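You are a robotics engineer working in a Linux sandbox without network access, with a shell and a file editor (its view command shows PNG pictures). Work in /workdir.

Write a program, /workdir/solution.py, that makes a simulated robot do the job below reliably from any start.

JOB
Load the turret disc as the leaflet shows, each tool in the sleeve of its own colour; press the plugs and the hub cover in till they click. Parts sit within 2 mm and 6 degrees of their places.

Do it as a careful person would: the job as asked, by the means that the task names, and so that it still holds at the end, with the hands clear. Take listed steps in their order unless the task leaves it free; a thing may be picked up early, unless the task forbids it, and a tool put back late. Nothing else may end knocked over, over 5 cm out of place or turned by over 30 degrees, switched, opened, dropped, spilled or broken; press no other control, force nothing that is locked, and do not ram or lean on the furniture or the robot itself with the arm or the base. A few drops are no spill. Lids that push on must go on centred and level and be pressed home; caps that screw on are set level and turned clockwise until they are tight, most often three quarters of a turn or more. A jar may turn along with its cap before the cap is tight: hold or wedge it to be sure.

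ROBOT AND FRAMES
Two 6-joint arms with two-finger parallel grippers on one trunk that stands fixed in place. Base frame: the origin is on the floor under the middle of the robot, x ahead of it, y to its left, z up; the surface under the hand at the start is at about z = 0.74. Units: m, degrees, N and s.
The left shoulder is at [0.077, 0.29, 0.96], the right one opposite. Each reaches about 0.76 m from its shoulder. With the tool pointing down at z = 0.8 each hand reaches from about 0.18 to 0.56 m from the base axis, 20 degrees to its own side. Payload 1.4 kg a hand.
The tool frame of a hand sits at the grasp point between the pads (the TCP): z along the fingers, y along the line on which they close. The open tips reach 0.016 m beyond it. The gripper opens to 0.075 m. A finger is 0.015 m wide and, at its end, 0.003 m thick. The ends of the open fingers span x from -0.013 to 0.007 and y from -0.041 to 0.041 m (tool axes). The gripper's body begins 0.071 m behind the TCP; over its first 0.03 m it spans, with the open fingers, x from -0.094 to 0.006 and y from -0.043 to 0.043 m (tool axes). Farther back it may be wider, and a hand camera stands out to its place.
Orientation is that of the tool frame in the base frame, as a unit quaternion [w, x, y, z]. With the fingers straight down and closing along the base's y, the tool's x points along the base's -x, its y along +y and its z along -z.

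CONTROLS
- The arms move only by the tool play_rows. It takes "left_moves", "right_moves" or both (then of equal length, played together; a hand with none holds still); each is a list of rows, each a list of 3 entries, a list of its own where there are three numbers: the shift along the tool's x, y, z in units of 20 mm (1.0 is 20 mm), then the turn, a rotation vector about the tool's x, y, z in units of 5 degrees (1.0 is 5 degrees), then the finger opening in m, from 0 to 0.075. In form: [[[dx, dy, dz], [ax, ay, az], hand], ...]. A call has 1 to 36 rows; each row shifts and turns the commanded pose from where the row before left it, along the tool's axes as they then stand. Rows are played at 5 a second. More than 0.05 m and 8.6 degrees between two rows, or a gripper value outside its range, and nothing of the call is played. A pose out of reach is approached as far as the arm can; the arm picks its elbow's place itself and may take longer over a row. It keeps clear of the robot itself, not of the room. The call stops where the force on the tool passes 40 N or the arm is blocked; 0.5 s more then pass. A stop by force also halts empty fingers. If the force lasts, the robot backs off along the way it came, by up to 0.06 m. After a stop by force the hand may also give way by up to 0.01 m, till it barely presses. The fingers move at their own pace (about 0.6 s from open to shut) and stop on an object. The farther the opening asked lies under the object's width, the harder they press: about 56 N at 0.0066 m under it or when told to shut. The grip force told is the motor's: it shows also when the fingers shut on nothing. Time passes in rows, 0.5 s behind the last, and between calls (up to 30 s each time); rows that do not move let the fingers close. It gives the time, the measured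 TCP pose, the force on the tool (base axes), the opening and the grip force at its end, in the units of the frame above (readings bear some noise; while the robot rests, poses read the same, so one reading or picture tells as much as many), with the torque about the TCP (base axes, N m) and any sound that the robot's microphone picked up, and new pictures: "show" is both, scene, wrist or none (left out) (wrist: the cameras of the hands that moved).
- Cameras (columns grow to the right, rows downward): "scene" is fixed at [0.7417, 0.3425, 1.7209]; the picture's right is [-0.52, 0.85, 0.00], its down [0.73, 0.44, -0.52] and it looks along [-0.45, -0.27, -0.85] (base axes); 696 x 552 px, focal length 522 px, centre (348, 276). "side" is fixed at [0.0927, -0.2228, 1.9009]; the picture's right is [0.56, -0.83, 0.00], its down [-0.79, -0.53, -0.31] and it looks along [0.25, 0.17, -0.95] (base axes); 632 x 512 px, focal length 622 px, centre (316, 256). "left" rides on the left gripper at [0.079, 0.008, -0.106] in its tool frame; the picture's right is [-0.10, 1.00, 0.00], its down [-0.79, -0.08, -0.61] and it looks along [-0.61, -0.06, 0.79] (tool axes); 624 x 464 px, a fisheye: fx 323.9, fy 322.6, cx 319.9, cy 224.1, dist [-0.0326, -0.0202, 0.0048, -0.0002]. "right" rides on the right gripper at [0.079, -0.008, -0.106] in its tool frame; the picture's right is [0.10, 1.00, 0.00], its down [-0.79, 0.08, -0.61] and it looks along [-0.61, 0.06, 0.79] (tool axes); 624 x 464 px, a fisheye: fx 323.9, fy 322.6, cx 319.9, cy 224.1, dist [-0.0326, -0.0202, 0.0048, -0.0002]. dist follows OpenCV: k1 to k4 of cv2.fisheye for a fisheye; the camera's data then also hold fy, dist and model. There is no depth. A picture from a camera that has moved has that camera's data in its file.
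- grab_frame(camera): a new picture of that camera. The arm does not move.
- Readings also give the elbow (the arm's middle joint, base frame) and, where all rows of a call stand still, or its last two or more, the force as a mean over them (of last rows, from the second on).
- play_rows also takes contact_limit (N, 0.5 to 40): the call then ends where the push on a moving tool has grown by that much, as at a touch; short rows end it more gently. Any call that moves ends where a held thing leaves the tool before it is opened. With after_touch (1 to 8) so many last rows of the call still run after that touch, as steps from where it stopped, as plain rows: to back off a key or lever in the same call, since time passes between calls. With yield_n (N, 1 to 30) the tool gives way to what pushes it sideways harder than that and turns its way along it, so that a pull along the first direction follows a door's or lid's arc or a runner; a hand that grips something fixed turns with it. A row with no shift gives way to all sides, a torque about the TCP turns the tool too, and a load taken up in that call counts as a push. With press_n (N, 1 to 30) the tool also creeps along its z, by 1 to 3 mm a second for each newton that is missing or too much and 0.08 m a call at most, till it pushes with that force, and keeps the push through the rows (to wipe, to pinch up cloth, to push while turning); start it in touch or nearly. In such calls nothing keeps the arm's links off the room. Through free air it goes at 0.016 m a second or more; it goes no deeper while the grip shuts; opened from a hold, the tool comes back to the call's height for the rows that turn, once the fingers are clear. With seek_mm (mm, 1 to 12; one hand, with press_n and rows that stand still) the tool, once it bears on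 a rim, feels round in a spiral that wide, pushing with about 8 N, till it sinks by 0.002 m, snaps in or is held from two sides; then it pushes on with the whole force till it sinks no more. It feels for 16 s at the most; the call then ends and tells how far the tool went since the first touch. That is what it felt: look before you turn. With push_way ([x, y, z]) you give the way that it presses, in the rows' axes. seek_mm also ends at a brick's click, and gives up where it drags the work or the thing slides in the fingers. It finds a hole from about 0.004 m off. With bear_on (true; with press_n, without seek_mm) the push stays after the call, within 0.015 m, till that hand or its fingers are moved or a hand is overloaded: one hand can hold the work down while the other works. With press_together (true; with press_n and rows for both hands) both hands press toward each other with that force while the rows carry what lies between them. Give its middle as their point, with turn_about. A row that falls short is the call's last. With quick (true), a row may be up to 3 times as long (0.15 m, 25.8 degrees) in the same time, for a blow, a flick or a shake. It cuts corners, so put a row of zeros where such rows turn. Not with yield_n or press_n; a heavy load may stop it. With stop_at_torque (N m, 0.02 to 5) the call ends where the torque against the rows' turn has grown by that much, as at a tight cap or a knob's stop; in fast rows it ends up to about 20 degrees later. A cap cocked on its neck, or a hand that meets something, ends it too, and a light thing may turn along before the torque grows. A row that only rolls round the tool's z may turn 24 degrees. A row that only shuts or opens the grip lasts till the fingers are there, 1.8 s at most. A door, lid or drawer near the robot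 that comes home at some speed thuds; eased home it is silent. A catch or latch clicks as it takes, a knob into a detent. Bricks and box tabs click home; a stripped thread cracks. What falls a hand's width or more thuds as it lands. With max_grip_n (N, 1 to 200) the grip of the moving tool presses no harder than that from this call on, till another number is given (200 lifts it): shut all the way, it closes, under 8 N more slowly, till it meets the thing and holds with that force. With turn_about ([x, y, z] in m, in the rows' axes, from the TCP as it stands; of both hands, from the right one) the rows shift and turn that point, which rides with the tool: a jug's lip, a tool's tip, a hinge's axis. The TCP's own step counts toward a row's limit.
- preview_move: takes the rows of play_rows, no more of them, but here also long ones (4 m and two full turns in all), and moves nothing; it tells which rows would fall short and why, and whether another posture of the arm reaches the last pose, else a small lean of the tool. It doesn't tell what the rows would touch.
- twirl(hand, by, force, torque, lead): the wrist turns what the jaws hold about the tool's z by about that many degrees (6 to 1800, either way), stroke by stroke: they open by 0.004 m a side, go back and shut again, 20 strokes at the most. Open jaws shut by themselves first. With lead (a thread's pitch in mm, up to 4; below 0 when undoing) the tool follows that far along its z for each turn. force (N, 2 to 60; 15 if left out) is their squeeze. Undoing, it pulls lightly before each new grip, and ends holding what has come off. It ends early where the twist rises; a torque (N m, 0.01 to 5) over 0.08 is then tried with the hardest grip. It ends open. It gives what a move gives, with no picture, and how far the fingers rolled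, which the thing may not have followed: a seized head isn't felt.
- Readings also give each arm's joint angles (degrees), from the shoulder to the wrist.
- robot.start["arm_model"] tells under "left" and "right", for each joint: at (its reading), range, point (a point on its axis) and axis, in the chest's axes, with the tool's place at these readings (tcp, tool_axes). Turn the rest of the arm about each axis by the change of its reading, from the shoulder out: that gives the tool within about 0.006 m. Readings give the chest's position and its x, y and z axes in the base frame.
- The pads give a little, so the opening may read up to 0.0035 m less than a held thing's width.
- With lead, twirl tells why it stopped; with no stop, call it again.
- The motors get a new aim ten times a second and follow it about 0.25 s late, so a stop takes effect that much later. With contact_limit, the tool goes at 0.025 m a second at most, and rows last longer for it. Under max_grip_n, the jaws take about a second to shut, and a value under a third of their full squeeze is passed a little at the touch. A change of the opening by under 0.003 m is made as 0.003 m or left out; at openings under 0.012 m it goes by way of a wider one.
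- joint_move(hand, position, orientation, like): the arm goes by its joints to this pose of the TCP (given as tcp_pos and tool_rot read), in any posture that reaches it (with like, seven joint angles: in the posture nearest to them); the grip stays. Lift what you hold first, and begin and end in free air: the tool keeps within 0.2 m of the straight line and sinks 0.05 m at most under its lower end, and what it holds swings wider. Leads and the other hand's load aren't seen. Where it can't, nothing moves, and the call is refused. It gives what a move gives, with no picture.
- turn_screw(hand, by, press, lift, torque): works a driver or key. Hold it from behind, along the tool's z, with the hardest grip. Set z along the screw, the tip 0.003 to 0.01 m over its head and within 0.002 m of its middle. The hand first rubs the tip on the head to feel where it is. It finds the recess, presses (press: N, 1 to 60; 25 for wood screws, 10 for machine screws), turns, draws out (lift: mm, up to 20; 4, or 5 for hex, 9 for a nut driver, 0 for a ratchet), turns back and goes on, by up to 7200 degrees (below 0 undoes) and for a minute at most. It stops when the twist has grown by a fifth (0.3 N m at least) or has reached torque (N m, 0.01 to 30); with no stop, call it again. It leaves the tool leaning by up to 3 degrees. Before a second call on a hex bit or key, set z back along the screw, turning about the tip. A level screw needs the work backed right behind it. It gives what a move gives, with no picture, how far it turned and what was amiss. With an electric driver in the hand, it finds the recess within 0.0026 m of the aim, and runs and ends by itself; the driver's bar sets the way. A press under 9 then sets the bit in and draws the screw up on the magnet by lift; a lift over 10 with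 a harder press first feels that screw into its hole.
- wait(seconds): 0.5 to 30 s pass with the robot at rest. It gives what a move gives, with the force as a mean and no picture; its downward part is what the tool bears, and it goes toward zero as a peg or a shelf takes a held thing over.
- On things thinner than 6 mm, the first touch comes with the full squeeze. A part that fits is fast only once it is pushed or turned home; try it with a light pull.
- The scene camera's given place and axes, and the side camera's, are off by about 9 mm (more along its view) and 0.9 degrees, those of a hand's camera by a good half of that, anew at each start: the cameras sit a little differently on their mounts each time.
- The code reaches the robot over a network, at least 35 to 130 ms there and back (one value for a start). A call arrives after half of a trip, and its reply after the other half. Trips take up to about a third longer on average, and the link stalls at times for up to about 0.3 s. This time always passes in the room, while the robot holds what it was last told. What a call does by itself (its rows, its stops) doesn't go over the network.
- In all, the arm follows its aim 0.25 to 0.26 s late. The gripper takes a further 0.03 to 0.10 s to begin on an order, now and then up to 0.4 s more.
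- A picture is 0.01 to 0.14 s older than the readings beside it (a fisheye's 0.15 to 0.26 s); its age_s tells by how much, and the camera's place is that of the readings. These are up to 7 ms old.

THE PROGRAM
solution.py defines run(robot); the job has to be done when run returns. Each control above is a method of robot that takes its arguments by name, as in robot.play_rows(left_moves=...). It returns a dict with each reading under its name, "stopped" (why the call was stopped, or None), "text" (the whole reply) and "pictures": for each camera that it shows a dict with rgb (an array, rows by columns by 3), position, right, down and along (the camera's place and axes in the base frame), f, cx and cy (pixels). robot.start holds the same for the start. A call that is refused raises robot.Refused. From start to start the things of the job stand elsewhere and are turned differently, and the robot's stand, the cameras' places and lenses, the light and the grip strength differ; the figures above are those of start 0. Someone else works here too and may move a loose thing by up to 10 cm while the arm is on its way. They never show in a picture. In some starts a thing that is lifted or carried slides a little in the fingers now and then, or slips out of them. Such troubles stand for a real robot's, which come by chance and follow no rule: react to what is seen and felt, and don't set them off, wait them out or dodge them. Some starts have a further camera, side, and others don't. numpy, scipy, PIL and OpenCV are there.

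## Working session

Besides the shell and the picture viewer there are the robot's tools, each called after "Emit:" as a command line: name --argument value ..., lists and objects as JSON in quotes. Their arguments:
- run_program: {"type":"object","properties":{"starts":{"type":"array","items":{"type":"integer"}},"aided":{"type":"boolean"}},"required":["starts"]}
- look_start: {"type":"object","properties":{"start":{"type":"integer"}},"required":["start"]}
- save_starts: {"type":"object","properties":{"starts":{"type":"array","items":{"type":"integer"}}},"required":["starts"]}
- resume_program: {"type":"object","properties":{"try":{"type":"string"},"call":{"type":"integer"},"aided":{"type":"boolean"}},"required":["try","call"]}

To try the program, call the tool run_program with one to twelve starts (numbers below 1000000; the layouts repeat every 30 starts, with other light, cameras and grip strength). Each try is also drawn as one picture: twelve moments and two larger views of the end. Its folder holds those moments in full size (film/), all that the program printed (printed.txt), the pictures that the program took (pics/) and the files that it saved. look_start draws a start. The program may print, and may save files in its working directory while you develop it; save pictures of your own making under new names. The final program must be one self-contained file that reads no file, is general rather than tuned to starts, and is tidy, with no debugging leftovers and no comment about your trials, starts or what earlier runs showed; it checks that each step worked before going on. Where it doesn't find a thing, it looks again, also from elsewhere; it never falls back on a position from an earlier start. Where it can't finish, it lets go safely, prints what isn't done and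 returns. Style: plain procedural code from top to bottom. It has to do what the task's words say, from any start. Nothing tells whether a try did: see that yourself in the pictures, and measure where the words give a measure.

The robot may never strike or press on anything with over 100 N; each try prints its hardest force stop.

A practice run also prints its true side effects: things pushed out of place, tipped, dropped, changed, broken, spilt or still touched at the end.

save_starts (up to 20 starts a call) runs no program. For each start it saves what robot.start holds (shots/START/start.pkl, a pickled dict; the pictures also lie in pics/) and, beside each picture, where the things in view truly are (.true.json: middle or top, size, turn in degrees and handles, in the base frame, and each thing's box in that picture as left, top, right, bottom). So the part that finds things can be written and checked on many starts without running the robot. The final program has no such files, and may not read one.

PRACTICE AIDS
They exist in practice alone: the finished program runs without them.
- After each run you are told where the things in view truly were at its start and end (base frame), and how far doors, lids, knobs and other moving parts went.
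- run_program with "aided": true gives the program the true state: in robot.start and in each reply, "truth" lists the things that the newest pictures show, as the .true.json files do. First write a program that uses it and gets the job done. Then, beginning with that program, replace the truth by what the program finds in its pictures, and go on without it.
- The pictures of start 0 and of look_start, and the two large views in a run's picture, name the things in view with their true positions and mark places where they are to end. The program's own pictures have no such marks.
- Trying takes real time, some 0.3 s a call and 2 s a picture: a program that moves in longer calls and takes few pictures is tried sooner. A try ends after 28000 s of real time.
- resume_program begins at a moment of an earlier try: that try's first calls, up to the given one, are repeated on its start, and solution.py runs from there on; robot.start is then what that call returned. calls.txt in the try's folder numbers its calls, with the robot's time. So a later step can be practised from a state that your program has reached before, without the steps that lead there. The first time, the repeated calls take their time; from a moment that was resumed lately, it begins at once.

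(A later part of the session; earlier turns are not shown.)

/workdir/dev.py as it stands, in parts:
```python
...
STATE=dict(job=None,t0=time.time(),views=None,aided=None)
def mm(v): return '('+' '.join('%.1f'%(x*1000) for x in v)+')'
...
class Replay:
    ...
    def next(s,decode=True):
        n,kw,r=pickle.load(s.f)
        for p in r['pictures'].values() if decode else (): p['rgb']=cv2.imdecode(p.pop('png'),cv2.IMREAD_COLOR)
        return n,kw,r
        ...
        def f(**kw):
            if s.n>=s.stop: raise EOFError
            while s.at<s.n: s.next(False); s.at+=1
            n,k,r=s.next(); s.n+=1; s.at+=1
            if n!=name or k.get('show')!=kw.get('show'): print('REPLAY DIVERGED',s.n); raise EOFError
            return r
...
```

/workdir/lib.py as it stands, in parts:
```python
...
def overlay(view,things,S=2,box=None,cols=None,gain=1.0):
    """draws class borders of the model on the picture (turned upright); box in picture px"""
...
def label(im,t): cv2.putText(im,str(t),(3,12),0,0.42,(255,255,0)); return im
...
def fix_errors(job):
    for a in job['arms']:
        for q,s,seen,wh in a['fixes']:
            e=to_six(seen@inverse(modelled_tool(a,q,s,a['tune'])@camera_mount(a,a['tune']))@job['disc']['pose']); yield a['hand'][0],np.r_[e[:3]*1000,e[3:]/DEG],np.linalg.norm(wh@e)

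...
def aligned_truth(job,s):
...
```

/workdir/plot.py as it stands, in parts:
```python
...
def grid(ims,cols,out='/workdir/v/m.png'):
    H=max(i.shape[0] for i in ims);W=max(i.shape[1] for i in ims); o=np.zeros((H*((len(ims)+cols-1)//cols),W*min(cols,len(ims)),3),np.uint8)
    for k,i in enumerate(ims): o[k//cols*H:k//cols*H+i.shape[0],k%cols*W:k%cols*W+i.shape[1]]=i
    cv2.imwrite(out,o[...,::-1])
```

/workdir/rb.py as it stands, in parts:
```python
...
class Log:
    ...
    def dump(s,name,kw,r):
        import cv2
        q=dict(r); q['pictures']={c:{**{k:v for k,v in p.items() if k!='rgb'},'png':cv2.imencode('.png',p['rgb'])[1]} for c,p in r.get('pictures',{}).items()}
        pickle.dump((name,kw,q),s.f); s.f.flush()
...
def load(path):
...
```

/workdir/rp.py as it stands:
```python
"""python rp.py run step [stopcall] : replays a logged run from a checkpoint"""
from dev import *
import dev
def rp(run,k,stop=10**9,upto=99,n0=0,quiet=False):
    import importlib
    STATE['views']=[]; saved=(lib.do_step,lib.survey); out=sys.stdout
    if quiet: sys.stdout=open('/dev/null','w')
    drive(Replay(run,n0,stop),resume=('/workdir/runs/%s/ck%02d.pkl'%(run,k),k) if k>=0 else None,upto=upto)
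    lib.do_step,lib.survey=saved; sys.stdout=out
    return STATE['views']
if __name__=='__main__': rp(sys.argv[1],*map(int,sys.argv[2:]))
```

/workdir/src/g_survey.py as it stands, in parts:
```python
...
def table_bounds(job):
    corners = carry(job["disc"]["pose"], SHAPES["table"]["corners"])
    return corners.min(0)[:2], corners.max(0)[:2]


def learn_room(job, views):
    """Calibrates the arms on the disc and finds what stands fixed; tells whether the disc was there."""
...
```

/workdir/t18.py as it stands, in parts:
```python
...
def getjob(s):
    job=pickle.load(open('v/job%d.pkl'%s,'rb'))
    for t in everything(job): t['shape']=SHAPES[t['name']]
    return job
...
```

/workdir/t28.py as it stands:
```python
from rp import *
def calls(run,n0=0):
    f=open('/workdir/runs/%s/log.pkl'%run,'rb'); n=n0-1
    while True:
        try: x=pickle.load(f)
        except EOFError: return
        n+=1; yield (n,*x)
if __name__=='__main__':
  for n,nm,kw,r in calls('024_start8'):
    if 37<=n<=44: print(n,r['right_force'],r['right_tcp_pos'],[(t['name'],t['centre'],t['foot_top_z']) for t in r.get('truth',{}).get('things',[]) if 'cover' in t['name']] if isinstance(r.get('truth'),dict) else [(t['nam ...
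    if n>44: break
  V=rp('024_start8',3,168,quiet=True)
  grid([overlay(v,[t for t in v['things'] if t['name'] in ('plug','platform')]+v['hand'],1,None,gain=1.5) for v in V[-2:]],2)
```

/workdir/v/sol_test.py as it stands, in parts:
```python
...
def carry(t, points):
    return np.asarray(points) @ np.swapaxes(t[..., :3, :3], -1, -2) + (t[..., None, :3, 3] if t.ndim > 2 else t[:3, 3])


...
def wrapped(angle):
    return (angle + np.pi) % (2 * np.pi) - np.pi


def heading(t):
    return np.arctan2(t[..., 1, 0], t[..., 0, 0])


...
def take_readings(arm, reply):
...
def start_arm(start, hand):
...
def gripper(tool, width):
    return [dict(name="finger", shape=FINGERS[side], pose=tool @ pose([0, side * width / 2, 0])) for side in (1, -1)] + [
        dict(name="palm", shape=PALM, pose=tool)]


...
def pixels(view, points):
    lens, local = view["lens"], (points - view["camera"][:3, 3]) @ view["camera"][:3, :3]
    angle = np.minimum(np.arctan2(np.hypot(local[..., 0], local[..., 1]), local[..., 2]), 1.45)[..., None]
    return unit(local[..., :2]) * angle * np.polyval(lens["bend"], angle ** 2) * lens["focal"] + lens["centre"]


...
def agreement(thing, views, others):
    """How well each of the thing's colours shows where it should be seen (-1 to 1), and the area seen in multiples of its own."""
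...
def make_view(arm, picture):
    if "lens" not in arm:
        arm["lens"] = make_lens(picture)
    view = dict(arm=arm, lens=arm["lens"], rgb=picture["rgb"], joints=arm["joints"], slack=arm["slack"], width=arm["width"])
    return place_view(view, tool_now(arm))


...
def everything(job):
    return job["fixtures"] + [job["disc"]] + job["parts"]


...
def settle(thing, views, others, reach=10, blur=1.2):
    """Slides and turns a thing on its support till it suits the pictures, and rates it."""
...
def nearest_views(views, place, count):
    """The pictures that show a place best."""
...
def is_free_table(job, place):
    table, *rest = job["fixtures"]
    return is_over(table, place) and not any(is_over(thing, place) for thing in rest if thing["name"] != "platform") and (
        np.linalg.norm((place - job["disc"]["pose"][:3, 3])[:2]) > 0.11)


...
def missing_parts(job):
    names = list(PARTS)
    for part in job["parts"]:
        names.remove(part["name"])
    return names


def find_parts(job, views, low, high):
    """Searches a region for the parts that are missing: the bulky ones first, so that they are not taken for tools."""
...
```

Emit:
run_program --starts '[7,10,11,12,13,15,16,18]'

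```text
start 7: the program ran to its end; ended at 946 s after 543 calls; force stops 0; side effects: none; picture: runs/027_start7/film.png
truly, at the start (base frame, m): tool holder middle [0.595, 0.166, 0.775], turned 146.0 degrees; red reducing sleeve middle [0.588, -0.497, 0.758], turned -136.0 degrees; spotting drill middle [0.49, -0.508, 0.786], turned -90.0 degrees; tool holder middle [0.288, 0.328, 0.775], turned -27.0 degrees; blue reducing sleeve middle [0.402, -0.582, 0.755], turned -174.0 degrees; twist drill middle [0.49, -0.346, 0.798], turned -90.0 degrees; tool holder middle [0.458, 0.115, 0.781], turned 174.0 degrees; green reducing sleeve middle [0.321, -0.439, 0.758], turned -19.0 degrees; reamer middle [0.49, -0.454, 0.794], turned -90.0 degrees; tool holder middle [0.319, 0.008, 0.775], turned -102.0 degrees; white reducing sleeve middle [0.582, -0.176, 0.758], turned 157.0 degrees; countersink middle [0.624, -0.35, 0.782], turned -150.0 degrees; tool holder middle [0.608, 0.28, 0.775], turned 160.0 degrees; orange reducing sleeve middle [0.505, -0.599, 0.758], turned 142.0 degrees; bar stop middle [0.374, -0.418, 0.778], turned -86.0 degrees; blanking plug middle [0.54, 0.016, 0.753], turned 61.0 degrees
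truly, at the end (base frame, m): tool holder middle [0.345, -0.1, 0.799], turned -180.0 degrees; red reducing sleeve middle [0.345, -0.1, 0.826], turned -92.0 degrees; spotting drill middle [0.345, -0.1, 0.849], turned -29.0 degrees; tool holder middle [0.49, -0.16, 0.799], turned -45.0 degrees; blue reducing sleeve middle [0.37, -0.16, 0.826], turned -29.0 degrees; twist drill middle [0.37, -0.16, 0.86], turned -60.0 degrees; tool holder middle [0.37, -0.16, 0.799], turned -134.0 degrees; green reducing sleeve middle [0.49, -0.16, 0.826], turned -19.0 degrees; reamer middle [0.49, -0.16, 0.856], turned -60.0 degrees; tool holder middle [0.515, -0.1, 0.799], turned 0.0 degrees; white reducing sleeve middle [0.515, -0.1, 0.826], turned -169.0 degrees; countersink middle [0.515, -0.1, 0.848], turned -120.0 degrees; tool holder middle [0.43, -0.015, 0.799], turned 88.0 degrees; orange reducing sleeve middle [0.43, -0.015, 0.826], turned -146.0 degrees; bar stop middle [0.429, -0.016, 0.844], turned -26.0 degrees; blanking plug middle [0.43, -0.185, 0.802], turned 16.0 degrees

start 10: the program ran to its end; ended at 1074 s after 527 calls; force stops 0; side effects: none; picture: runs/027_start10/film.png
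truly, at the start (base frame, m): tool holder middle [0.265, 0.161, 0.775], turned -99.0 degrees; red reducing sleeve middle [0.587, 0.068, 0.758], turned 16.0 degrees; spotting drill middle [0.498, -0.318, 0.786], turned -88.0 degrees; tool holder middle [0.62, 0.43, 0.775], turned -107.0 degrees; blue reducing sleeve middle [0.36, -0.377, 0.758], turned 73.0 degrees; twist drill middle [0.493, -0.157, 0.798], turned -88.0 degrees; tool holder middle [0.318, 0.35, 0.775], turned 59.0 degrees; green reducing sleeve middle [0.535, -0.15, 0.758], turned 43.0 degrees; reamer middle [0.496, -0.265, 0.794], turned -88.0 degrees; tool holder middle [0.256, 0.525, 0.775], turned -86.0 degrees; white reducing sleeve middle [0.549, -0.031, 0.758], turned -61.0 degrees; countersink middle [0.242, 0.049, 0.782], turned -35.0 degrees; tool holder middle [0.378, 0.579, 0.775], turned 40.0 degrees; orange reducing sleeve middle [0.389, -0.1, 0.758], turned -169.0 degrees; bar stop middle [0.318, -0.075, 0.778], turned 160.0 degrees; blanking plug middle [0.606, 0.338, 0.753], turned -71.0 degrees
truly, at the end (base frame, m): tool holder middle [0.37, 0.04, 0.799], turned -135.0 degrees; red reducing sleeve middle [0.345, 0.1, 0.826], turned 3.0 degrees; spotting drill middle [0.498, -0.318, 0.786], turned -88.0 degrees; tool holder middle [0.345, 0.1, 0.799], turned 180.0 degrees; blue reducing sleeve middle [0.37, 0.04, 0.826], turned 134.0 degrees; twist drill middle [0.493, -0.157, 0.798], turned -88.0 degrees; tool holder middle [0.49, 0.04, 0.799], turned -45.0 degrees; green reducing sleeve middle [0.49, 0.04, 0.826], turned 120.0 degrees; reamer middle [0.496, -0.265, 0.794], turned -88.0 degrees; tool holder middle [0.43, 0.185, 0.799], turned 90.0 degrees; white reducing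 sleeve middle [0.514, 0.1, 0.826], turned -60.0 degrees; countersink middle [0.242, 0.049, 0.782], turned -35.0 degrees; tool holder middle [0.515, 0.1, 0.799], turned -1.0 degrees; orange reducing sleeve middle [0.43, 0.185, 0.826], turned 178.0 degrees; bar stop middle [0.318, -0.075, 0.778], turned 160.0 degrees; blanking plug middle [0.37, 0.16, 0.802], turned -100.0 degrees

start 11: the program ran to its end; ended at 1098 s after 539 calls; force stops 1, the hardest at 42 N; side effects: none; picture: runs/027_start11/film.png
truly, at the start (base frame, m): tool holder middle [0.395, 0.237, 0.775], turned -99.0 degrees; red reducing sleeve middle [0.331, -0.335, 0.758], turned -53.0 degrees; spotting drill middle [0.54, -0.458, 0.786], turned -90.0 degrees; tool holder middle [0.34, 0.369, 0.775], turned 52.0 degrees; blue reducing sleeve middle [0.594, -0.4, 0.758], turned -150.0 degrees; twist drill middle [0.54, -0.296, 0.798], turned -90.0 degrees; tool holder middle [0.375, 0.157, 0.775], turned -10.0 degrees; green reducing sleeve middle [0.297, -0.057, 0.758], turned 43.0 degrees; reamer middle [0.54, -0.404, 0.794], turned -90.0 degrees; tool holder middle [0.431, 0.398, 0.775], turned -116.0 degrees; white reducing sleeve middle [0.405, -0.267, 0.758], turned 2.0 degrees; countersink middle [0.487, -0.183, 0.782], turned -37.0 degrees; tool holder middle [0.624, 0.141, 0.775], turned 78.0 degrees; orange reducing sleeve middle [0.602, -0.512, 0.758], turned -74.0 degrees; bar stop middle [0.346, -0.267, 0.778], turned -176.0 degrees; blanking plug middle [0.347, 0.052, 0.753], turned -105.0 degrees
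truly, at the end (base frame, m): tool holder middle [0.42, -0.11, 0.799], turned -135.0 degrees; red reducing sleeve middle [0.331, -0.335, 0.758], turned -53.0 degrees; spotting drill middle [0.54, -0.458, 0.786], turned -90.0 degrees; tool holder middle [0.54, -0.11, 0.799], turned -45.0 degrees; blue reducing sleeve middle [0.42, -0.11, 0.826], turned -105.0 degrees; twist drill middle [0.54, -0.296, 0.798], turned -90.0 degrees; tool holder middle [0.565, -0.05, 0.799], turned 0.0 degrees; green reducing sleeve middle [0.54, -0.11, 0.826], turned 27.0 degrees; reamer middle [0.54, -0.404, 0.794], turned -90.0 degrees; tool holder middle [0.48, 0.035, 0.799], turned 90.0 degrees; white reducing sleeve middle [0.565, -0.05, 0.826], turned 31.0 degrees; countersink middle [0.487, -0.183, 0.782], turned -37.0 degrees; tool holder middle [0.395, -0.05, 0.799], turned -180.0 degrees; orange reducing sleeve middle [0.602, -0.512, 0.758], turned -74.0 degrees; bar stop middle [0.346, -0.267, 0.778], turned -176.0 degrees; blanking plug middle [0.54, 0.01, 0.802], turned -91.0 degrees

start 12: the program ran to its end; ended at 1111 s after 598 calls; force stops 0; side effects: none; picture: runs/027_start12/film.png
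truly, at the start (base frame, m): tool holder middle [0.468, 0.488, 0.775], turned 133.0 degrees; red reducing sleeve middle [0.553, -0.138, 0.758], turned -177.0 degrees; spotting drill middle [0.49, -0.358, 0.786], turned -90.0 degrees; tool holder middle [0.573, 0.335, 0.775], turned -74.0 degrees; blue reducing sleeve middle [0.405, -0.434, 0.758], turned -4.0 degrees; twist drill middle [0.49, -0.196, 0.798], turned -90.0 degrees; tool holder middle [0.672, 0.402, 0.775], turned -138.0 degrees; green reducing sleeve middle [0.332, -0.386, 0.758], turned 108.0 degrees; reamer middle [0.49, -0.304, 0.794], turned -90.0 degrees; tool holder middle [0.296, 0.197, 0.775], turned -103.0 degrees; white reducing sleeve middle [0.555, -0.369, 0.758], turned -106.0 degrees; countersink middle [0.591, -0.228, 0.782], turned -20.0 degrees; tool holder middle [0.413, 0.285, 0.781], turned -176.0 degrees; orange reducing sleeve middle [0.366, -0.317, 0.758], turned 104.0 degrees; bar stop middle [0.298, -0.055, 0.778], turned -167.0 degrees; blanking plug middle [0.304, 0.337, 0.753], turned -33.0 degrees
truly, at the end (base frame, m): tool holder middle [0.49, -0.01, 0.799], turned -45.0 degrees; red reducing sleeve middle [0.345, 0.05, 0.826], turned -147.0 degrees; spotting drill middle [0.345, 0.05, 0.849], turned -29.0 degrees; tool holder middle [0.515, 0.05, 0.799], turned 0.0 degrees; blue reducing sleeve middle [0.37, -0.01, 0.826], turned 71.0 degrees; twist drill middle [0.37, -0.01, 0.86], turned -61.0 degrees; tool holder middle [0.43, 0.135, 0.799], turned 90.0 degrees; green reducing sleeve middle [0.49, -0.01, 0.826], turned 168.0 degrees; reamer middle [0.49, -0.01, 0.856], turned -60.0 degrees; tool holder middle [0.345, 0.05, 0.799], turned -180.0 degrees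; white reducing sleeve middle [0.515, 0.05, 0.826], turned -70.0 degrees; countersink middle [0.515, 0.05, 0.848], turned 26.0 degrees; tool holder middle [0.37, -0.01, 0.799], turned -135.0 degrees; orange reducing sleeve middle [0.43, 0.135, 0.826], turned 177.0 degrees; bar stop middle [0.43, 0.135, 0.844], turned -138.0 degrees; blanking plug middle [0.49, 0.11, 0.802], turned -64.0 degrees

start 13: the program ran to its end; ended at 635 s after 240 calls; force stops 0; side effects: none; picture: runs/027_start13/film.png
truly, at the start (base frame, m): tool holder middle [0.523, 0.124, 0.775], turned 173.0 degrees; red reducing sleeve middle [0.307, -0.347, 0.758], turned -164.0 degrees; spotting drill middle [0.44, -0.458, 0.786], turned -90.0 degrees; tool holder middle [0.54, 0.337, 0.775], turned 134.0 degrees; blue reducing sleeve middle [0.266, -0.236, 0.758], turned 164.0 degrees; twist drill middle [0.44, -0.296, 0.798], turned -90.0 degrees; tool holder middle [0.619, 0.234, 0.775], turned 166.0 degrees; green reducing sleeve middle [0.21, -0.089, 0.758], turned -29.0 degrees; reamer middle [0.44, -0.404, 0.794], turned -90.0 degrees; tool holder middle [0.247, 0.323, 0.775], turned -138.0 degrees; white reducing sleeve middle [0.542, -0.355, 0.758], turned 32.0 degrees; countersink middle [0.544, -0.245, 0.782], turned -92.0 degrees; tool holder middle [0.374, 0.24, 0.781], turned -180.0 degrees; orange reducing sleeve middle [0.323, -0.285, 0.758], turned -98.0 degrees; bar stop middle [0.538, -0.156, 0.778], turned -158.0 degrees; blanking plug middle [0.211, 0.174, 0.753], turned -5.0 degrees
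truly, at the end (base frame, m): tool holder middle [0.523, 0.124, 0.775], turned 173.0 degrees; red reducing sleeve middle [0.307, -0.347, 0.758], turned -164.0 degrees; spotting drill middle [0.44, -0.458, 0.786], turned -90.0 degrees; tool holder middle [0.54, 0.337, 0.775], turned 134.0 degrees; blue reducing sleeve middle [0.266, -0.236, 0.758], turned 164.0 degrees; twist drill middle [0.44, -0.296, 0.798], turned -90.0 degrees; tool holder middle [0.619, 0.234, 0.775], turned 166.0 degrees; green reducing sleeve middle [0.21, -0.089, 0.758], turned -29.0 degrees; reamer middle [0.44, -0.404, 0.794], turned -90.0 degrees; tool holder middle [0.247, 0.323, 0.775], turned -138.0 degrees; white reducing sleeve middle [0.542, -0.355, 0.758], turned 32.0 degrees; countersink middle [0.544, -0.245, 0.782], turned -92.0 degrees; tool holder middle [0.374, 0.24, 0.781], turned -180.0 degrees; orange reducing sleeve middle [0.323, -0.285, 0.758], turned -98.0 degrees; bar stop middle [0.538, -0.156, 0.778], turned -158.0 degrees; blanking plug middle [0.211, 0.174, 0.753], turned -5.0 degrees

start 15: the program ran to its end; ended at 1124 s after 543 calls; force stops 0; side effects: none; picture: runs/027_start15/film.png
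truly, at the start (base frame, m): tool holder middle [0.262, 0.352, 0.775], turned 94.0 degrees; red reducing sleeve middle [0.544, -0.076, 0.758], turned -89.0 degrees; spotting drill middle [0.472, -0.344, 0.786], turned -85.0 degrees; tool holder middle [0.524, 0.294, 0.775], turned -113.0 degrees; blue reducing sleeve middle [0.299, -0.107, 0.758], turned -85.0 degrees; twist drill middle [0.459, -0.183, 0.798], turned -85.0 degrees; tool holder middle [0.518, 0.221, 0.775], turned 77.0 degrees; green reducing sleeve middle [0.523, 0.094, 0.758], turned 44.0 degrees; reamer middle [0.468, -0.29, 0.794], turned -85.0 degrees; tool holder middle [0.253, 0.462, 0.775], turned -41.0 degrees; white reducing sleeve middle [0.299, -0.367, 0.758], turned -10.0 degrees; countersink middle [0.575, -0.42, 0.782], turned -80.0 degrees; tool holder middle [0.349, 0.302, 0.781], turned 176.0 degrees; orange reducing sleeve middle [0.495, -0.13, 0.758], turned -96.0 degrees; bar stop middle [0.513, 0.037, 0.778], turned -21.0 degrees; blanking plug middle [0.214, 0.271, 0.753], turned -167.0 degrees
truly, at the end (base frame, m): tool holder middle [0.295, 0.05, 0.799], turned 180.0 degrees; red reducing sleeve middle [0.295, 0.05, 0.826], turned -72.0 degrees; spotting drill middle [0.472, -0.344, 0.786], turned -85.0 degrees; tool holder middle [0.32, -0.01, 0.799], turned -135.0 degrees; blue reducing sleeve middle [0.32, -0.01, 0.826], turned -52.0 degrees; twist drill middle [0.459, -0.183, 0.798], turned -85.0 degrees; tool holder middle [0.465, 0.05, 0.799], turned 0.0 degrees; green reducing sleeve middle [0.44, -0.01, 0.826], turned 17.0 degrees; reamer middle [0.468, -0.29, 0.794], turned -85.0 degrees; tool holder middle [0.44, -0.01, 0.799], turned -45.0 degrees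; white reducing sleeve middle [0.465, 0.05, 0.826], turned 67.0 degrees; countersink middle [0.575, -0.42, 0.782], turned -80.0 degrees; tool holder middle [0.38, 0.135, 0.799], turned 90.0 degrees; orange reducing sleeve middle [0.38, 0.135, 0.826], turned -18.0 degrees; bar stop middle [0.513, 0.037, 0.778], turned -21.0 degrees; blanking plug middle [0.32, 0.11, 0.802], turned -179.0 degrees

start 16: the program ran to its end; ended at 1364 s after 772 calls; force stops 1, the hardest at 40 N; side effects: none; picture: runs/027_start16/film.png
truly, at the start (base frame, m): tool holder middle [0.258, 0.499, 0.775], turned -153.0 degrees; red reducing sleeve middle [0.461, -0.281, 0.758], turned 64.0 degrees; spotting drill middle [0.41, -0.281, 0.786], turned -92.0 degrees; tool holder middle [0.196, 0.249, 0.775], turned 147.0 degrees; blue reducing sleeve middle [0.304, -0.269, 0.758], turned 108.0 degrees; twist drill middle [0.416, -0.119, 0.798], turned -92.0 degrees; tool holder middle [0.212, 0.428, 0.775], turned -4.0 degrees; green reducing sleeve middle [0.387, -0.403, 0.758], turned -10.0 degrees; reamer middle [0.412, -0.227, 0.794], turned -92.0 degrees; tool holder middle [0.393, 0.563, 0.775], turned 44.0 degrees; white reducing sleeve middle [0.31, -0.17, 0.758], turned 145.0 degrees; countersink middle [0.197, 0.051, 0.782], turned 32.0 degrees; tool holder middle [0.546, 0.355, 0.775], turned 72.0 degrees; orange reducing sleeve middle [0.497, -0.06, 0.758], turned -13.0 degrees; bar stop middle [0.546, -0.116, 0.778], turned -88.0 degrees; blanking plug middle [0.282, 0.281, 0.753], turned -3.0 degrees
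truly, at the end (base frame, m): tool holder middle [0.44, 0.04, 0.799], turned -45.0 degrees; red reducing sleeve middle [0.295, 0.1, 0.826], turned 121.0 degrees; spotting drill middle [0.41, -0.281, 0.786], turned -92.0 degrees; tool holder middle [0.295, 0.1, 0.799], turned -180.0 degrees; blue reducing sleeve middle [0.319, 0.04, 0.826], turned 149.0 degrees; twist drill middle [0.416, -0.119, 0.798], turned -92.0 degrees; tool holder middle [0.32, 0.04, 0.799], turned -135.0 degrees; green reducing sleeve middle [0.44, 0.04, 0.826], turned 52.0 degrees; reamer middle [0.412, -0.227, 0.794], turned -92.0 degrees; tool holder middle [0.465, 0.1, 0.799], turned 0.0 degrees; white reducing sleeve middle [0.465, 0.1, 0.826], turned 38.0 degrees; countersink middle [0.197, 0.051, 0.782], turned 32.0 degrees; tool holder middle [0.38, 0.185, 0.799], turned 91.0 degrees; orange reducing sleeve middle [0.38, 0.185, 0.826], turned -15.0 degrees; bar stop middle [0.546, -0.116, 0.778], turned -88.0 degrees; blanking plug middle [0.44, 0.16, 0.802], turned -21.0 degrees

start 18: the program ran to its end; ended at 991 s after 553 calls; force stops 0; side effects: none; picture: runs/027_start18/film.png
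truly, at the start (base frame, m): tool holder middle [0.643, 0.268, 0.775], turned -110.0 degrees; red reducing sleeve middle [0.327, -0.114, 0.758], turned 123.0 degrees; spotting drill middle [0.575, -0.468, 0.786], turned -88.0 degrees; tool holder middle [0.31, 0.212, 0.775], turned -35.0 degrees; blue reducing sleeve middle [0.308, -0.231, 0.758], turned -104.0 degrees; twist drill middle [0.569, -0.306, 0.798], turned -88.0 degrees; tool holder middle [0.312, 0.05, 0.775], turned -96.0 degrees; green reducing sleeve middle [0.573, -0.181, 0.758], turned 57.0 degrees; reamer middle [0.573, -0.414, 0.794], turned -88.0 degrees; tool holder middle [0.388, 0.222, 0.775], turned 172.0 degrees; white reducing sleeve middle [0.624, -0.45, 0.758], turned -133.0 degrees; countersink middle [0.335, -0.011, 0.782], turned 46.0 degrees; tool holder middle [0.474, 0.24, 0.781], turned -180.0 degrees; orange reducing sleeve middle [0.55, -0.549, 0.758], turned 28.0 degrees; bar stop middle [0.405, -0.411, 0.778], turned 59.0 degrees; blanking plug middle [0.372, 0.434, 0.753], turned -113.0 degrees
truly, at the end (base frame, m): tool holder middle [0.395, -0.05, 0.799], turned -180.0 degrees; red reducing sleeve middle [0.395, -0.05, 0.826], turned -148.0 degrees; spotting drill middle [0.395, -0.05, 0.849], turned -31.0 degrees; tool holder middle [0.42, -0.11, 0.799], turned -135.0 degrees; blue reducing sleeve middle [0.42, -0.11, 0.826], turned -90.0 degrees; twist drill middle [0.42, -0.11, 0.86], turned -60.0 degrees; tool holder middle [0.54, -0.11, 0.799], turned -46.0 degrees; green reducing sleeve middle [0.54, -0.11, 0.826], turned 131.0 degrees; reamer middle [0.54, -0.11, 0.856], turned -45.0 degrees; tool holder middle [0.565, -0.05, 0.799], turned 0.0 degrees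; white reducing sleeve middle [0.565, -0.05, 0.826], turned -90.0 degrees; countersink middle [0.565, -0.05, 0.848], turned 44.0 degrees; tool holder middle [0.48, 0.035, 0.799], turned 89.0 degrees; orange reducing sleeve middle [0.479, 0.035, 0.826], turned 101.0 degrees; bar stop middle [0.479, 0.035, 0.844], turned 117.0 degrees; blanking plug middle [0.42, 0.01, 0.802], turned -175.0 degrees
```

```bash
cd /workdir; for s in 7 10 11 12 13 15 16 18; do echo "=== $s"; grep -E "LOST|NONE|not allowed|REFUSED|Not done|END|Traceback|Error|missing|found|SLID|BLOCKED|left the" runs/027_start$s/out.txt | cut -c1-130 | awk '{k=$2 $3; c[k]++; if (c[k]<=5) print}' | head -24; done
```

```text
=== 7
  22   found blue sleeve (403.9 -563.3 752.1) tilt 82 rating 1.18 share 0.73
  22 missing []
 401     ! stopped in row 4 (right hand): the held thing left the tool; the commanded pose is now the measured one stopped in row 
 403 LOST white tool
 409   found white tool (613.9 -344.5 740.1) tilt 0 rating 1.25 share 0.76
 409   missing []
 422   BLOCKED (-0.9 -0.8 -1.9)
 543 END sim 946 real 983 cpu 75
=== 10
  22 missing []
 390 LOST white tool
 396   found white tool (232.3 52.9 740.1) tilt 0 rating 0.85 share 0.68
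 396   missing []
 400 LOST white tool
 406   found white tool (232.3 52.9 740.1) tilt 0 rating 0.87 share 0.69
 406   missing []
 410 LOST white tool
 416   found white tool (232.2 52.9 740.1) tilt 0 rating 0.85 share 0.69
 416   missing []
 420 LOST white tool
 426   found white tool (232.2 52.9 740.1) tilt 0 rating 0.86 share 0.69
 426   missing []
 430 LOST white tool
 436   found white tool (232.3 52.9 740.1) tilt 0 rating 0.85 share 0.68
Not done: white tool, orange tool, green tool, red tool, blue tool
 527 END sim 1074 real 995 cpu 83
=== 11
  22 missing []
  70   BLOCKED (3.3 -1.7 6.9)
 125 LOST plug
 132   found plug (316.2 140.7 740.1) tilt 0 rating 1.71 share 0.82
 132   missing []
 402 LOST orange sleeve
 408   found orange sleeve (595.0 -519.6 740.0) tilt 0 rating 0.91 share 0.72
 408   missing []
 412 LOST orange sleeve
 418   found orange sleeve (594.6 -519.1 740.0) tilt 0 rating 0.90 share 0.70
 418   missing []
 422 LOST orange sleeve
 428   found orange sleeve (594.4 -518.7 740.0) tilt 0 rating 0.90 share 0.71
 428   missing []
 432 LOST orange sleeve
 438   found orange sleeve (594.3 -518.5 740.0) tilt 0 rating 0.87 share 0.70
 442 LOST orange sleeve
 448   found orange sleeve (594.2 -518.4 740.0) tilt 0 rating 0.86 share 0.70
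Not done: orange sleeve, red sleeve, white tool, orange tool, green tool, red tool, blue tool
 539 END sim 1098 real 1026 cpu 88
=== 12
  22 missing []
 112 LOST holder
 118   found holder (249.9 77.8 761.9) tilt 90 rating 1.37 share 0.71
 118   missing []
 391   BLOCKED (1.1 2.2 10.2)
 399   BLOCKED (1.2 -0.3 8.5)
 407   BLOCKED (-0.4 1.7 8.9)
 598 END sim 1111 real 1116 cpu 82
=== 13
  22 missing []
  76 LOST plug
  83   found plug (222.6 179.0 740.1) tilt 0 rating 1.71 share 0.84
  83   missing []
  88 LOST plug
  95   found plug (222.6 178.9 740.1) tilt 0 rating 1.71 share 0.84
  95   missing []
 100 LOST plug
 107   found plug (222.6 178.8 740.1) tilt 0 rating 1.72 share 0.84
 107   missing []
 112 LOST plug
 119   found plug (222.7 178.8 740.1) tilt 0 rating 1.72 share 0.84
 119   missing []
 124 LOST plug
 131   found plug (222.7 178.6 740.1) tilt 0 rating 1.70 share 0.84
Not done: plug, plug, holder, holder, holder, holder, holder, white sleeve, green sleeve, blue sleeve, orange sleeve, red sleeve, 
 240 END sim 634 real 587 cpu 71
=== 15
  22 missing ['white tool']
 143 LOST holder
 150   found holder (188.3 296.9 761.9) tilt 90 rating 1.32 share 0.75
 150   missing ['white tool']
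 171   missing ['white tool']
 487 PLAN white tool 4 NONE
 494   missing ['white tool']
 515   missing ['white tool']
 515 PLAN white tool 4 NONE
 542 PLAN white tool 4 NONE
Not done: white tool, orange tool, green tool, red tool, blue tool
 543 END sim 1124 real 1123 cpu 138
=== 16
  22 missing ['white tool']
 126   grip (-4.8 0.9 -0.6) [-0.0 7.0 -0.0] 0.47 SLID 0.64
 132   grip (-6.2 0.1 -0.1) [0.0 -4.6 0.0] 0.66 SLID 0.88
 387 LOST plug
 394   found plug (304.5 352.0 740.0) tilt 0 rating 1.74 share 0.85
 394   missing ['white tool']
 415   found white tool (788.4 171.0 748.0) tilt 85 rating 1.15 share 0.51
 415   missing []
 716 PLAN white tool 4 NONE
 716 LOST white tool
 723   missing ['white tool']
 744   missing ['white tool']
 744 PLAN white tool 4 NONE
 750   missing ['white tool']
 771 PLAN white tool 4 NONE
Not done: white tool, orange tool, green tool, red tool, blue tool
 772 END sim 1364 real 1414 cpu 123
=== 18
  22 missing []
 441   BLOCKED (1.3 1.1 8.2)
 553 END sim 991 real 987 cpu 71
```

```bash
cd /workdir; export OMP_NUM_THREADS=1 OPENBLAS_NUM_THREADS=1
L(){ awk -v a=$2 -v b=$3 '$1+0>=a&&$1+0<=b' runs/027_start$1/out.txt | cut -c1-140; echo; }
L 10 384 390; L 11 120 125; L 11 397 402; L 13 70 76; L 16 383 387
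cat > t36.py <<'E'
from rp import *
ims=[]
for run,k,n,name in [('027_start10',14,390,'white tool'),('027_start11',3,125,'plug'),('027_start11',12,402,'orange sleeve'),('027_start13',2,76,'plug')]:
    V=rp(run,k,n,quiet=True); v=V[-1]
    c=[t for t in v['things'] if t['name']==name and not t['done']]; t=min(c,key=lambda t:np.linalg.norm(t['pose'][:2,3]-v['tool'][:2,3]))
    ims.append(label(overlay(v,[x for x in v['things'] if x is t or x['name']=='platform']+v['hand'],1,None,gain=1.4),run+' %d'%v['n']))
grid(ims,2)
E
grep STEP runs/027_start11/out.txt | head -5; grep STEP runs/027_start13/out.txt | head -5; python t36.py
```

```text
 384   slide (0.8 -0.6 -0.8)
 387   observe (0.4 0.3 -0.1) [0.0 -0.0 0.1] 0.69 748
 387   seated? (-0.1 0.2 -0.3) [0.0 -0.1 0.0] 0.79 0.89
 387 STEP 14 white tool 4 sim 675 real 753 cpu 52
 389 PLAN white tool 4 left c0.7 lean14 j456 -69,-2,0>-34,-1,-1 gap8 at (232.1 53.5 740.1)
 389 travel left 1 0 1 6
 390   observe (0.1 -0.7 -3.3) [-0.2 -0.3 0.1] 0.67 869
 390   confirm white tool (0.3 -0.4 -0.0) -0.01 0.50 seen 1.09
 390 LOST white tool
 390 travel left 1 0 1 6

 123 PLAN plug 7 left c0.8 lean8 j456 -65,-4,-57>-33,0,-6 gap8 at (325.1 236.1 740.2)
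 123 travel left 1 0 1 6
 124   observe (-1.2 1.1 -1.2) [-0.5 -0.3 -0.1] 0.66 448
 124   confirm plug (0.1 -0.8 -0.0) 0.88 0.83 seen 0.84
 125   observe (-1.0 0.3 0.8) [0.2 -0.2 0.0] 0.52 189
 125   confirm plug (-1.3 0.5 -0.0) -0.89 0.12 seen 0.75
 125 LOST plug
 125 travel left 5 0 1 6

 397   observe (0.2 -0.9 0.2) [0.1 -0.1 -0.1] 0.67 687
 397   seated? (-0.1 -0.1 -0.2) [0.1 -0.2 -0.0] 0.74 0.89
 397 STEP 12 orange sleeve 6 sim 769 real 816 cpu 65
 399 PLAN orange sleeve 6 right c2.3 lean26 j456 -51,1,9>-51,1,7 gap8 at (596.2 -521.3 740.1)
 399 travel right 2 0 1 6
 401   observe (1.8 -1.0 -1.5) [-0.5 0.3 0.2] 0.54 98
 401   confirm orange sleeve (0.0 0.0 -0.0) 0.38 0.65 seen 1.81
 402   observe (-0.6 0.1 -0.5) [0.2 0.2 -0.1] 0.56 148
 402   confirm orange sleeve (-0.0 -0.0 -0.0) 0.03 0.59 seen 1.83
 402 LOST orange sleeve
 402 travel right 5 0 1 6

  70   observe (0.2 0.6 -0.5) [0.1 0.0 0.1] 0.76 618
  70   seated? (1.0 0.6 -1.0) [-0.7 1.3 -0.0] 0.81 0.87
  70 STEP 2 plug 2 sim 161 real 234 cpu 35
  70 travel left 3 0 1 6
  74 PLAN plug 2 right c1.2 lean-4 j456 -18,6,-78>-24,1,5 gap8 at (222.1 179.3 740.1)
  74 travel right 1 0 1 6
  75   observe (-0.2 -3.0 -1.8) [-0.3 -0.5 -0.0] 0.76 642
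  75   confirm plug (0.3 -0.4 -0.0) 0.90 0.84 seen 0.87
  76   observe (-0.5 -1.0 -0.4) [0.1 0.0 0.2] 0.71 547
  76   confirm plug (-0.1 -0.5 -0.0) -0.70 0.31 seen 0.71
  76 LOST plug
  76 travel right 6 0 1 6

 387   observe (-0.3 0.7 -0.2) [0.0 0.1 0.2] 0.67 522
 387   confirm plug (6.4 3.5 -0.0) 0.56 0.26 seen 0.75
 387 LOST plug
 387 travel left 5 0 1 6

  22 STEP 0 cover None sim 54 real 157 cpu 32
  44 STEP 1 plug 5 sim 120 real 198 cpu 33
  85 STEP 2 plug 2 sim 191 real 256 cpu 36
 119 STEP 3 plug 7 sim 252 real 305 cpu 38
 159 STEP 4 holder 4 sim 339 real 370 cpu 41
  22 STEP 0 cover None sim 52 real 159 cpu 32
  45 STEP 1 plug 5 sim 118 real 201 cpu 33
  70 STEP 2 plug 2 sim 161 real 234 cpu 35
```

View /workdir/v/m.png

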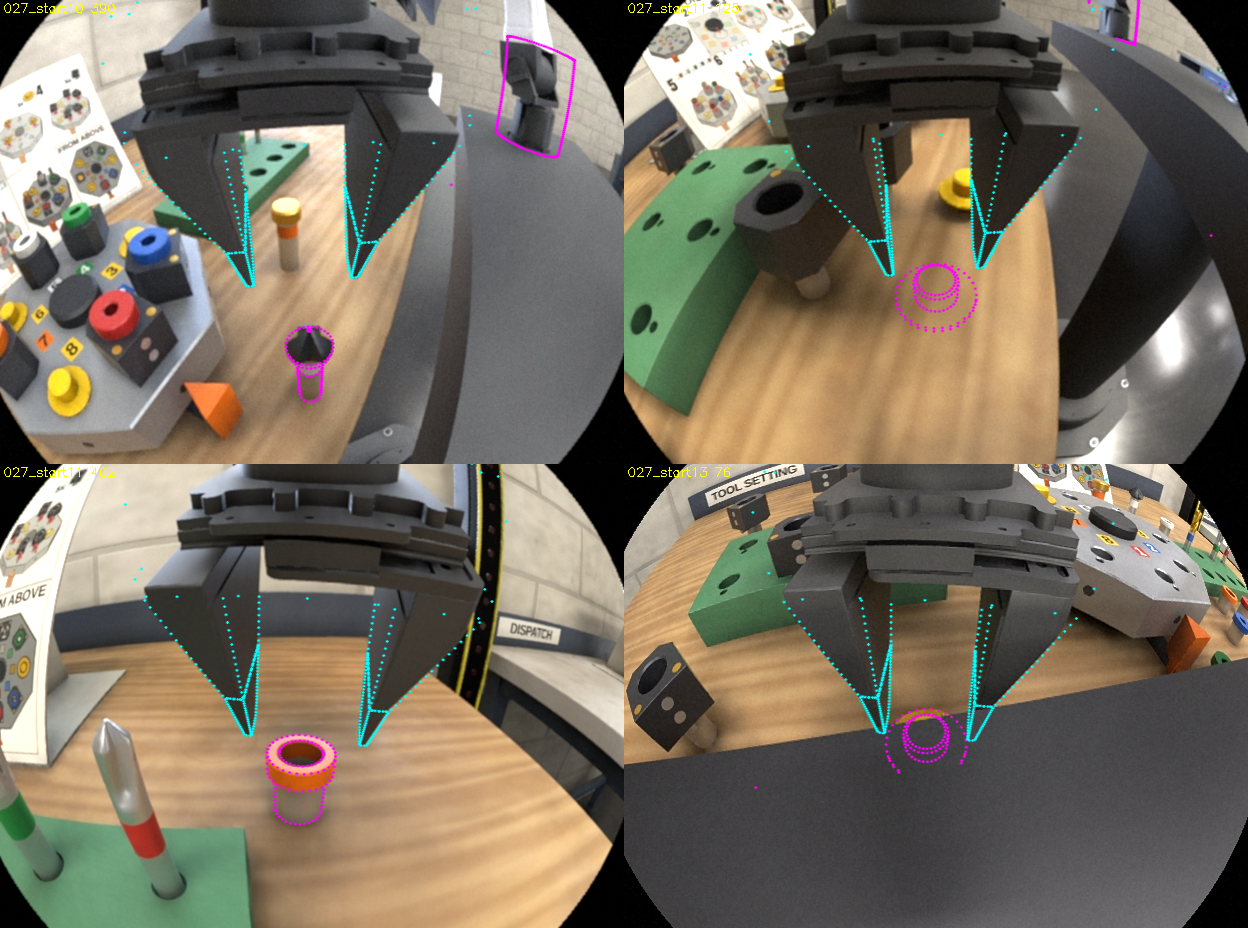

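```bash
cd /workdir; export OMP_NUM_THREADS=1 OPENBLAS_NUM_THREADS=1
cat > t17.py <<'E'
from dev import *
from t28 import calls
def survey_of(run):
    job=None
    for n,nm,kw,r in calls(run):
        if n>22: break
        for p in r['pictures'].values(): p['rgb']=cv2.imdecode(p.pop('png'),cv2.IMREAD_COLOR)
        if not n: job=dict(arms=[start_arm(r,h) for h in HANDS],views=[],parts=[],step=None)
        for a in job['arms']:
            if n: take_readings(a,r)
            if a['hand'] in r['pictures']: job['views'].append(make_view(a,r['pictures'][a['hand']]))
    return job
if __name__=='__main__':
  for run in sys.argv[1:]:
    s=int(run.split('start')[1]); job=survey_of(run); V=job['views']; t=time.time()
    learn_room(job,V); find_parts(job,V,*table_bounds(job)); miss=missing_parts(job); T=aligned_truth(job,s)
    e=np.array([x[1] for x in fix_errors(job)]); bad=[]
    for u in T:
        c=[p for p in job['parts'] if p['name']==u['name']]
        if not c: continue
        p=min(c,key=lambda p:np.linalg.norm(u['pose'][:2,3]-p['pose'][:2,3])); d=np.linalg.norm(u['pose'][:3,3]-p['pose'][:3,3]); y=abs(wrapped(heading(p['pose'])-heading(u['pose'])))/DEG*(u['name']=='holder')
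        if d>0.0035 or y>2.5: bad.append('%s %.1fmm %.0fdeg'%(u['name'],d*1000,y))
    w=sorted(job['parts'],key=lambda p:p['rating'])[:2]
    print(s,'disc',job['disc']['pose'][:2,3],len(e),'rms %.2f %.2f'%(np.sqrt((e[:,:3]**2).mean()),np.sqrt((e[:,3:]**2).mean())),'miss',miss,['%.2f'%f['rating'] for f in job['fixtures'][3:]],'bad',bad,[(p['name'],'%.2f'%p['rating']) for p in w],'%.0fs'%(time.time()-t),flush=True)
    job.pop('candidates'); pickle.dump(job,open('v/job%d.pkl'%s,'wb'))
E
(python t17.py 027_start10 027_start11 027_start12 027_start13 > v/a.txt 2>&1 &) ; python t17.py 027_start15 027_start16 027_start18 2>&1 | tail; sleep 25; cat v/a.txt
cat > t37.py <<'E'
from t18 import *
ims=[]
for s in (15,16,10):
    job=getjob(s); V=job['views']; T=[t for t in aligned_truth(job,s) if t['name']=='white tool'][0]
    p=carry(T['pose'],T['shape']['middle']); near=nearest_views(V,p,6); sc=[t for t in everything(job) if t['name']!='white tool']
    b=settle(dict(T),near,sc); print(s,mm(T['pose'][:3,3]),mm(b['pose'][:3,3]),b['rating'],b['colours'],b['share'],b['seen'],is_free_table(job,T['pose'][:3,3]))
    for v in near:
        u=pixels(v,p).astype(int); ims.append(label(overlay(v,[],2,(u[0]-50,u[1]-60,u[0]+50,u[1]+60),gain=1.3),'%d %.2f'%(s,agreement(b,[v],sc)[0])))
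grid(ims,6)
E
python t37.py
```

```text
15 disc [0.379 0.064] 14 rms 0.71 0.13 miss ['white tool'] ['1.53', '1.40', '0.72'] bad [] [('green sleeve', '0.88'), ('red tool', '0.89')] 31s
16 disc [0.384 0.083] 14 rms 0.50 0.12 miss ['white tool'] ['1.48', '1.49', '1.21'] bad [] [('holder', '0.85'), ('red tool', '0.88')] 31s
18 disc [ 0.482 -0.065] 15 rms 0.46 0.15 miss [] ['1.54', '1.35', '1.05'] bad [] [('white tool', '1.00'), ('red tool', '1.12')] 26s
10 disc [0.419 0.108] 13 rms 0.54 0.15 miss [] ['1.47', '1.48', '1.16'] bad [] [('white tool', '0.92'), ('holder', '0.94')] 24s
11 disc [ 0.479 -0.055] 11 rms 0.71 0.16 miss [] ['1.47', '1.36', '1.22'] bad [] [('blue sleeve', '0.78'), ('holder', '0.80')] 24s
12 disc [0.429 0.044] 14 rms 0.51 0.12 miss [] ['1.52', '1.38', '1.23'] bad [] [('holder', '1.07'), ('holder', '1.11')] 25s
13 disc [ 0.398 -0.04 ] 13 rms 0.47 0.15 miss [] ['1.48', '1.40', '1.04'] bad [] [('red tool', '1.07'), ('holder', '1.15')] 25s
15 (598.1 -395.0 740.0) (600.1 -395.5 740.2) 0.960238264570656 0.25588429791605244 0.729407486753209 4.388580614254477 True
16 (200.3 42.2 740.0) (199.4 41.9 740.1) 0.6686146998469498 0.07703026105790065 0.6179033653488425 5.13833947971392 True
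10 (233.1 53.9 740.0) (232.0 53.5 740.1) 0.9125142729733984 0.27376475272850853 0.6678345261423172 4.8441246252951355 True
```

View /workdir/v/m.png

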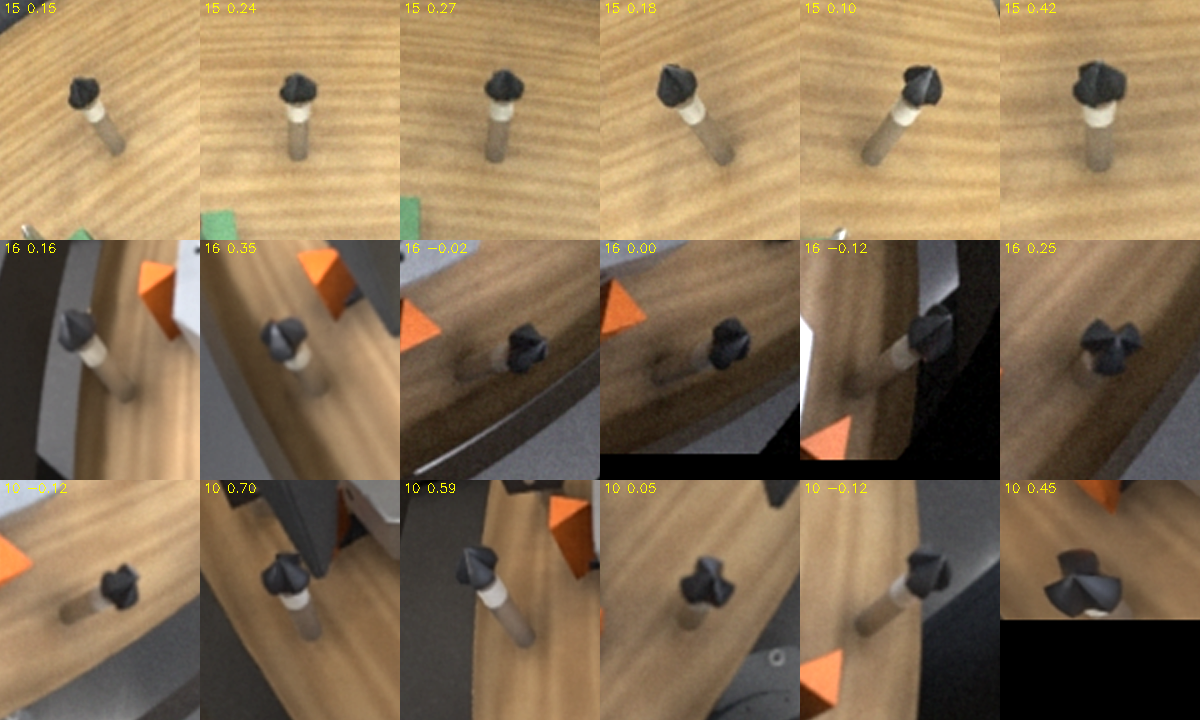

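```bash
cd /workdir; export OMP_NUM_THREADS=1 OPENBLAS_NUM_THREADS=1
cat > mkds.py <<'E'
"""replays runs with the current code and stores every close view with its scene and purpose: ds/RUN.pkl"""
from rp import *
import os
os.makedirs('ds',exist_ok=True)
def slim(t): return dict(name=t['name'],kind=t['kind'],pose=t['pose'].copy(),done=t['done'],id=id(t))
def build(run):
    D=[]; orig={k:getattr(lib,k) for k in ('confirm','check_grip','is_seated','observe')}
    def pack(kind,job,view,**kw):
        a=view['arm']; D.append(dict(kind=kind,n=job['robot'].n,hand=a['hand'],png=cv2.imencode('.png',view['rgb'])[1],tool=view['tool'],camera=view['camera'],width=view['width'],things=[slim(t) for t in everything(job)],**kw)); return D[-1]
    def confirm(job,part,views):
        if len(views)>1: return orig['confirm'](job,part,views)
        d=pack('confirm',job,views[0],part=id(part)); d['ok']=orig['confirm'](job,part,views); d['after']=part['pose'].copy(); return d['ok']
    def check_grip(job,arm,view):
        d=pack('grip',job,view,part=id(arm['held']),taken=arm['taken'],first=arm['first']); orig['check_grip'](job,arm,view); d['after']=arm['held']['pose'].copy()
    def is_seated(job,part,view,goal):
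        d=pack('seated',job,view,part=id(part),goal=goal); d['ok']=orig['is_seated'](job,part,view,goal); d['after']=part['pose'].copy(); return d['ok']
    lib.confirm,lib.check_grip,lib.is_seated=confirm,check_grip,is_seated
    try: rp(run,-1,quiet=True)
    finally:
        for k,v in orig.items(): setattr(lib,k,v)
    job=STATE['job']; print(run,len(D),job['robot'].n,flush=True)
    pickle.dump(dict(views=D,lens={a['hand']:a['lens'] for a in job['arms']}),open('ds/%s.pkl'%run,'wb'))
def dataset(run):
    S=pickle.load(open('ds/%s.pkl'%run,'rb'))
    for d in S['views']:
        th=[dict(t,shape=SHAPES[t['name']]) for t in d['things']]
        v=dict(lens=S['lens'][d['hand']],rgb=cv2.imdecode(d['png'],cv2.IMREAD_COLOR),tool=d['tool'],camera=d['camera'],width=d['width'],hand=gripper(d['tool'],d['width']))
        part=next(t for t in th if t['id']==d['part'])
        yield d,v,part,[t for t in th if t is not part]
if __name__=='__main__':
    for run in sys.argv[1:]: build(run)
E
(python mkds.py 027_start7 027_start10 027_start11 027_start12 > v/a.txt 2>&1 &) ; python mkds.py 027_start13 027_start15 027_start16 027_start18 2>&1 | tail; sleep 5; cat v/a.txt; cp -r src v/src_027; du -sh ds
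```

```text
027_start13 38 240
027_start15 90 543
027_start16 127 772
027_start18 109 553
027_start7 106 543
027_start10 89 527
027_start11 105 539
027_start12 119 598
373M	ds
```

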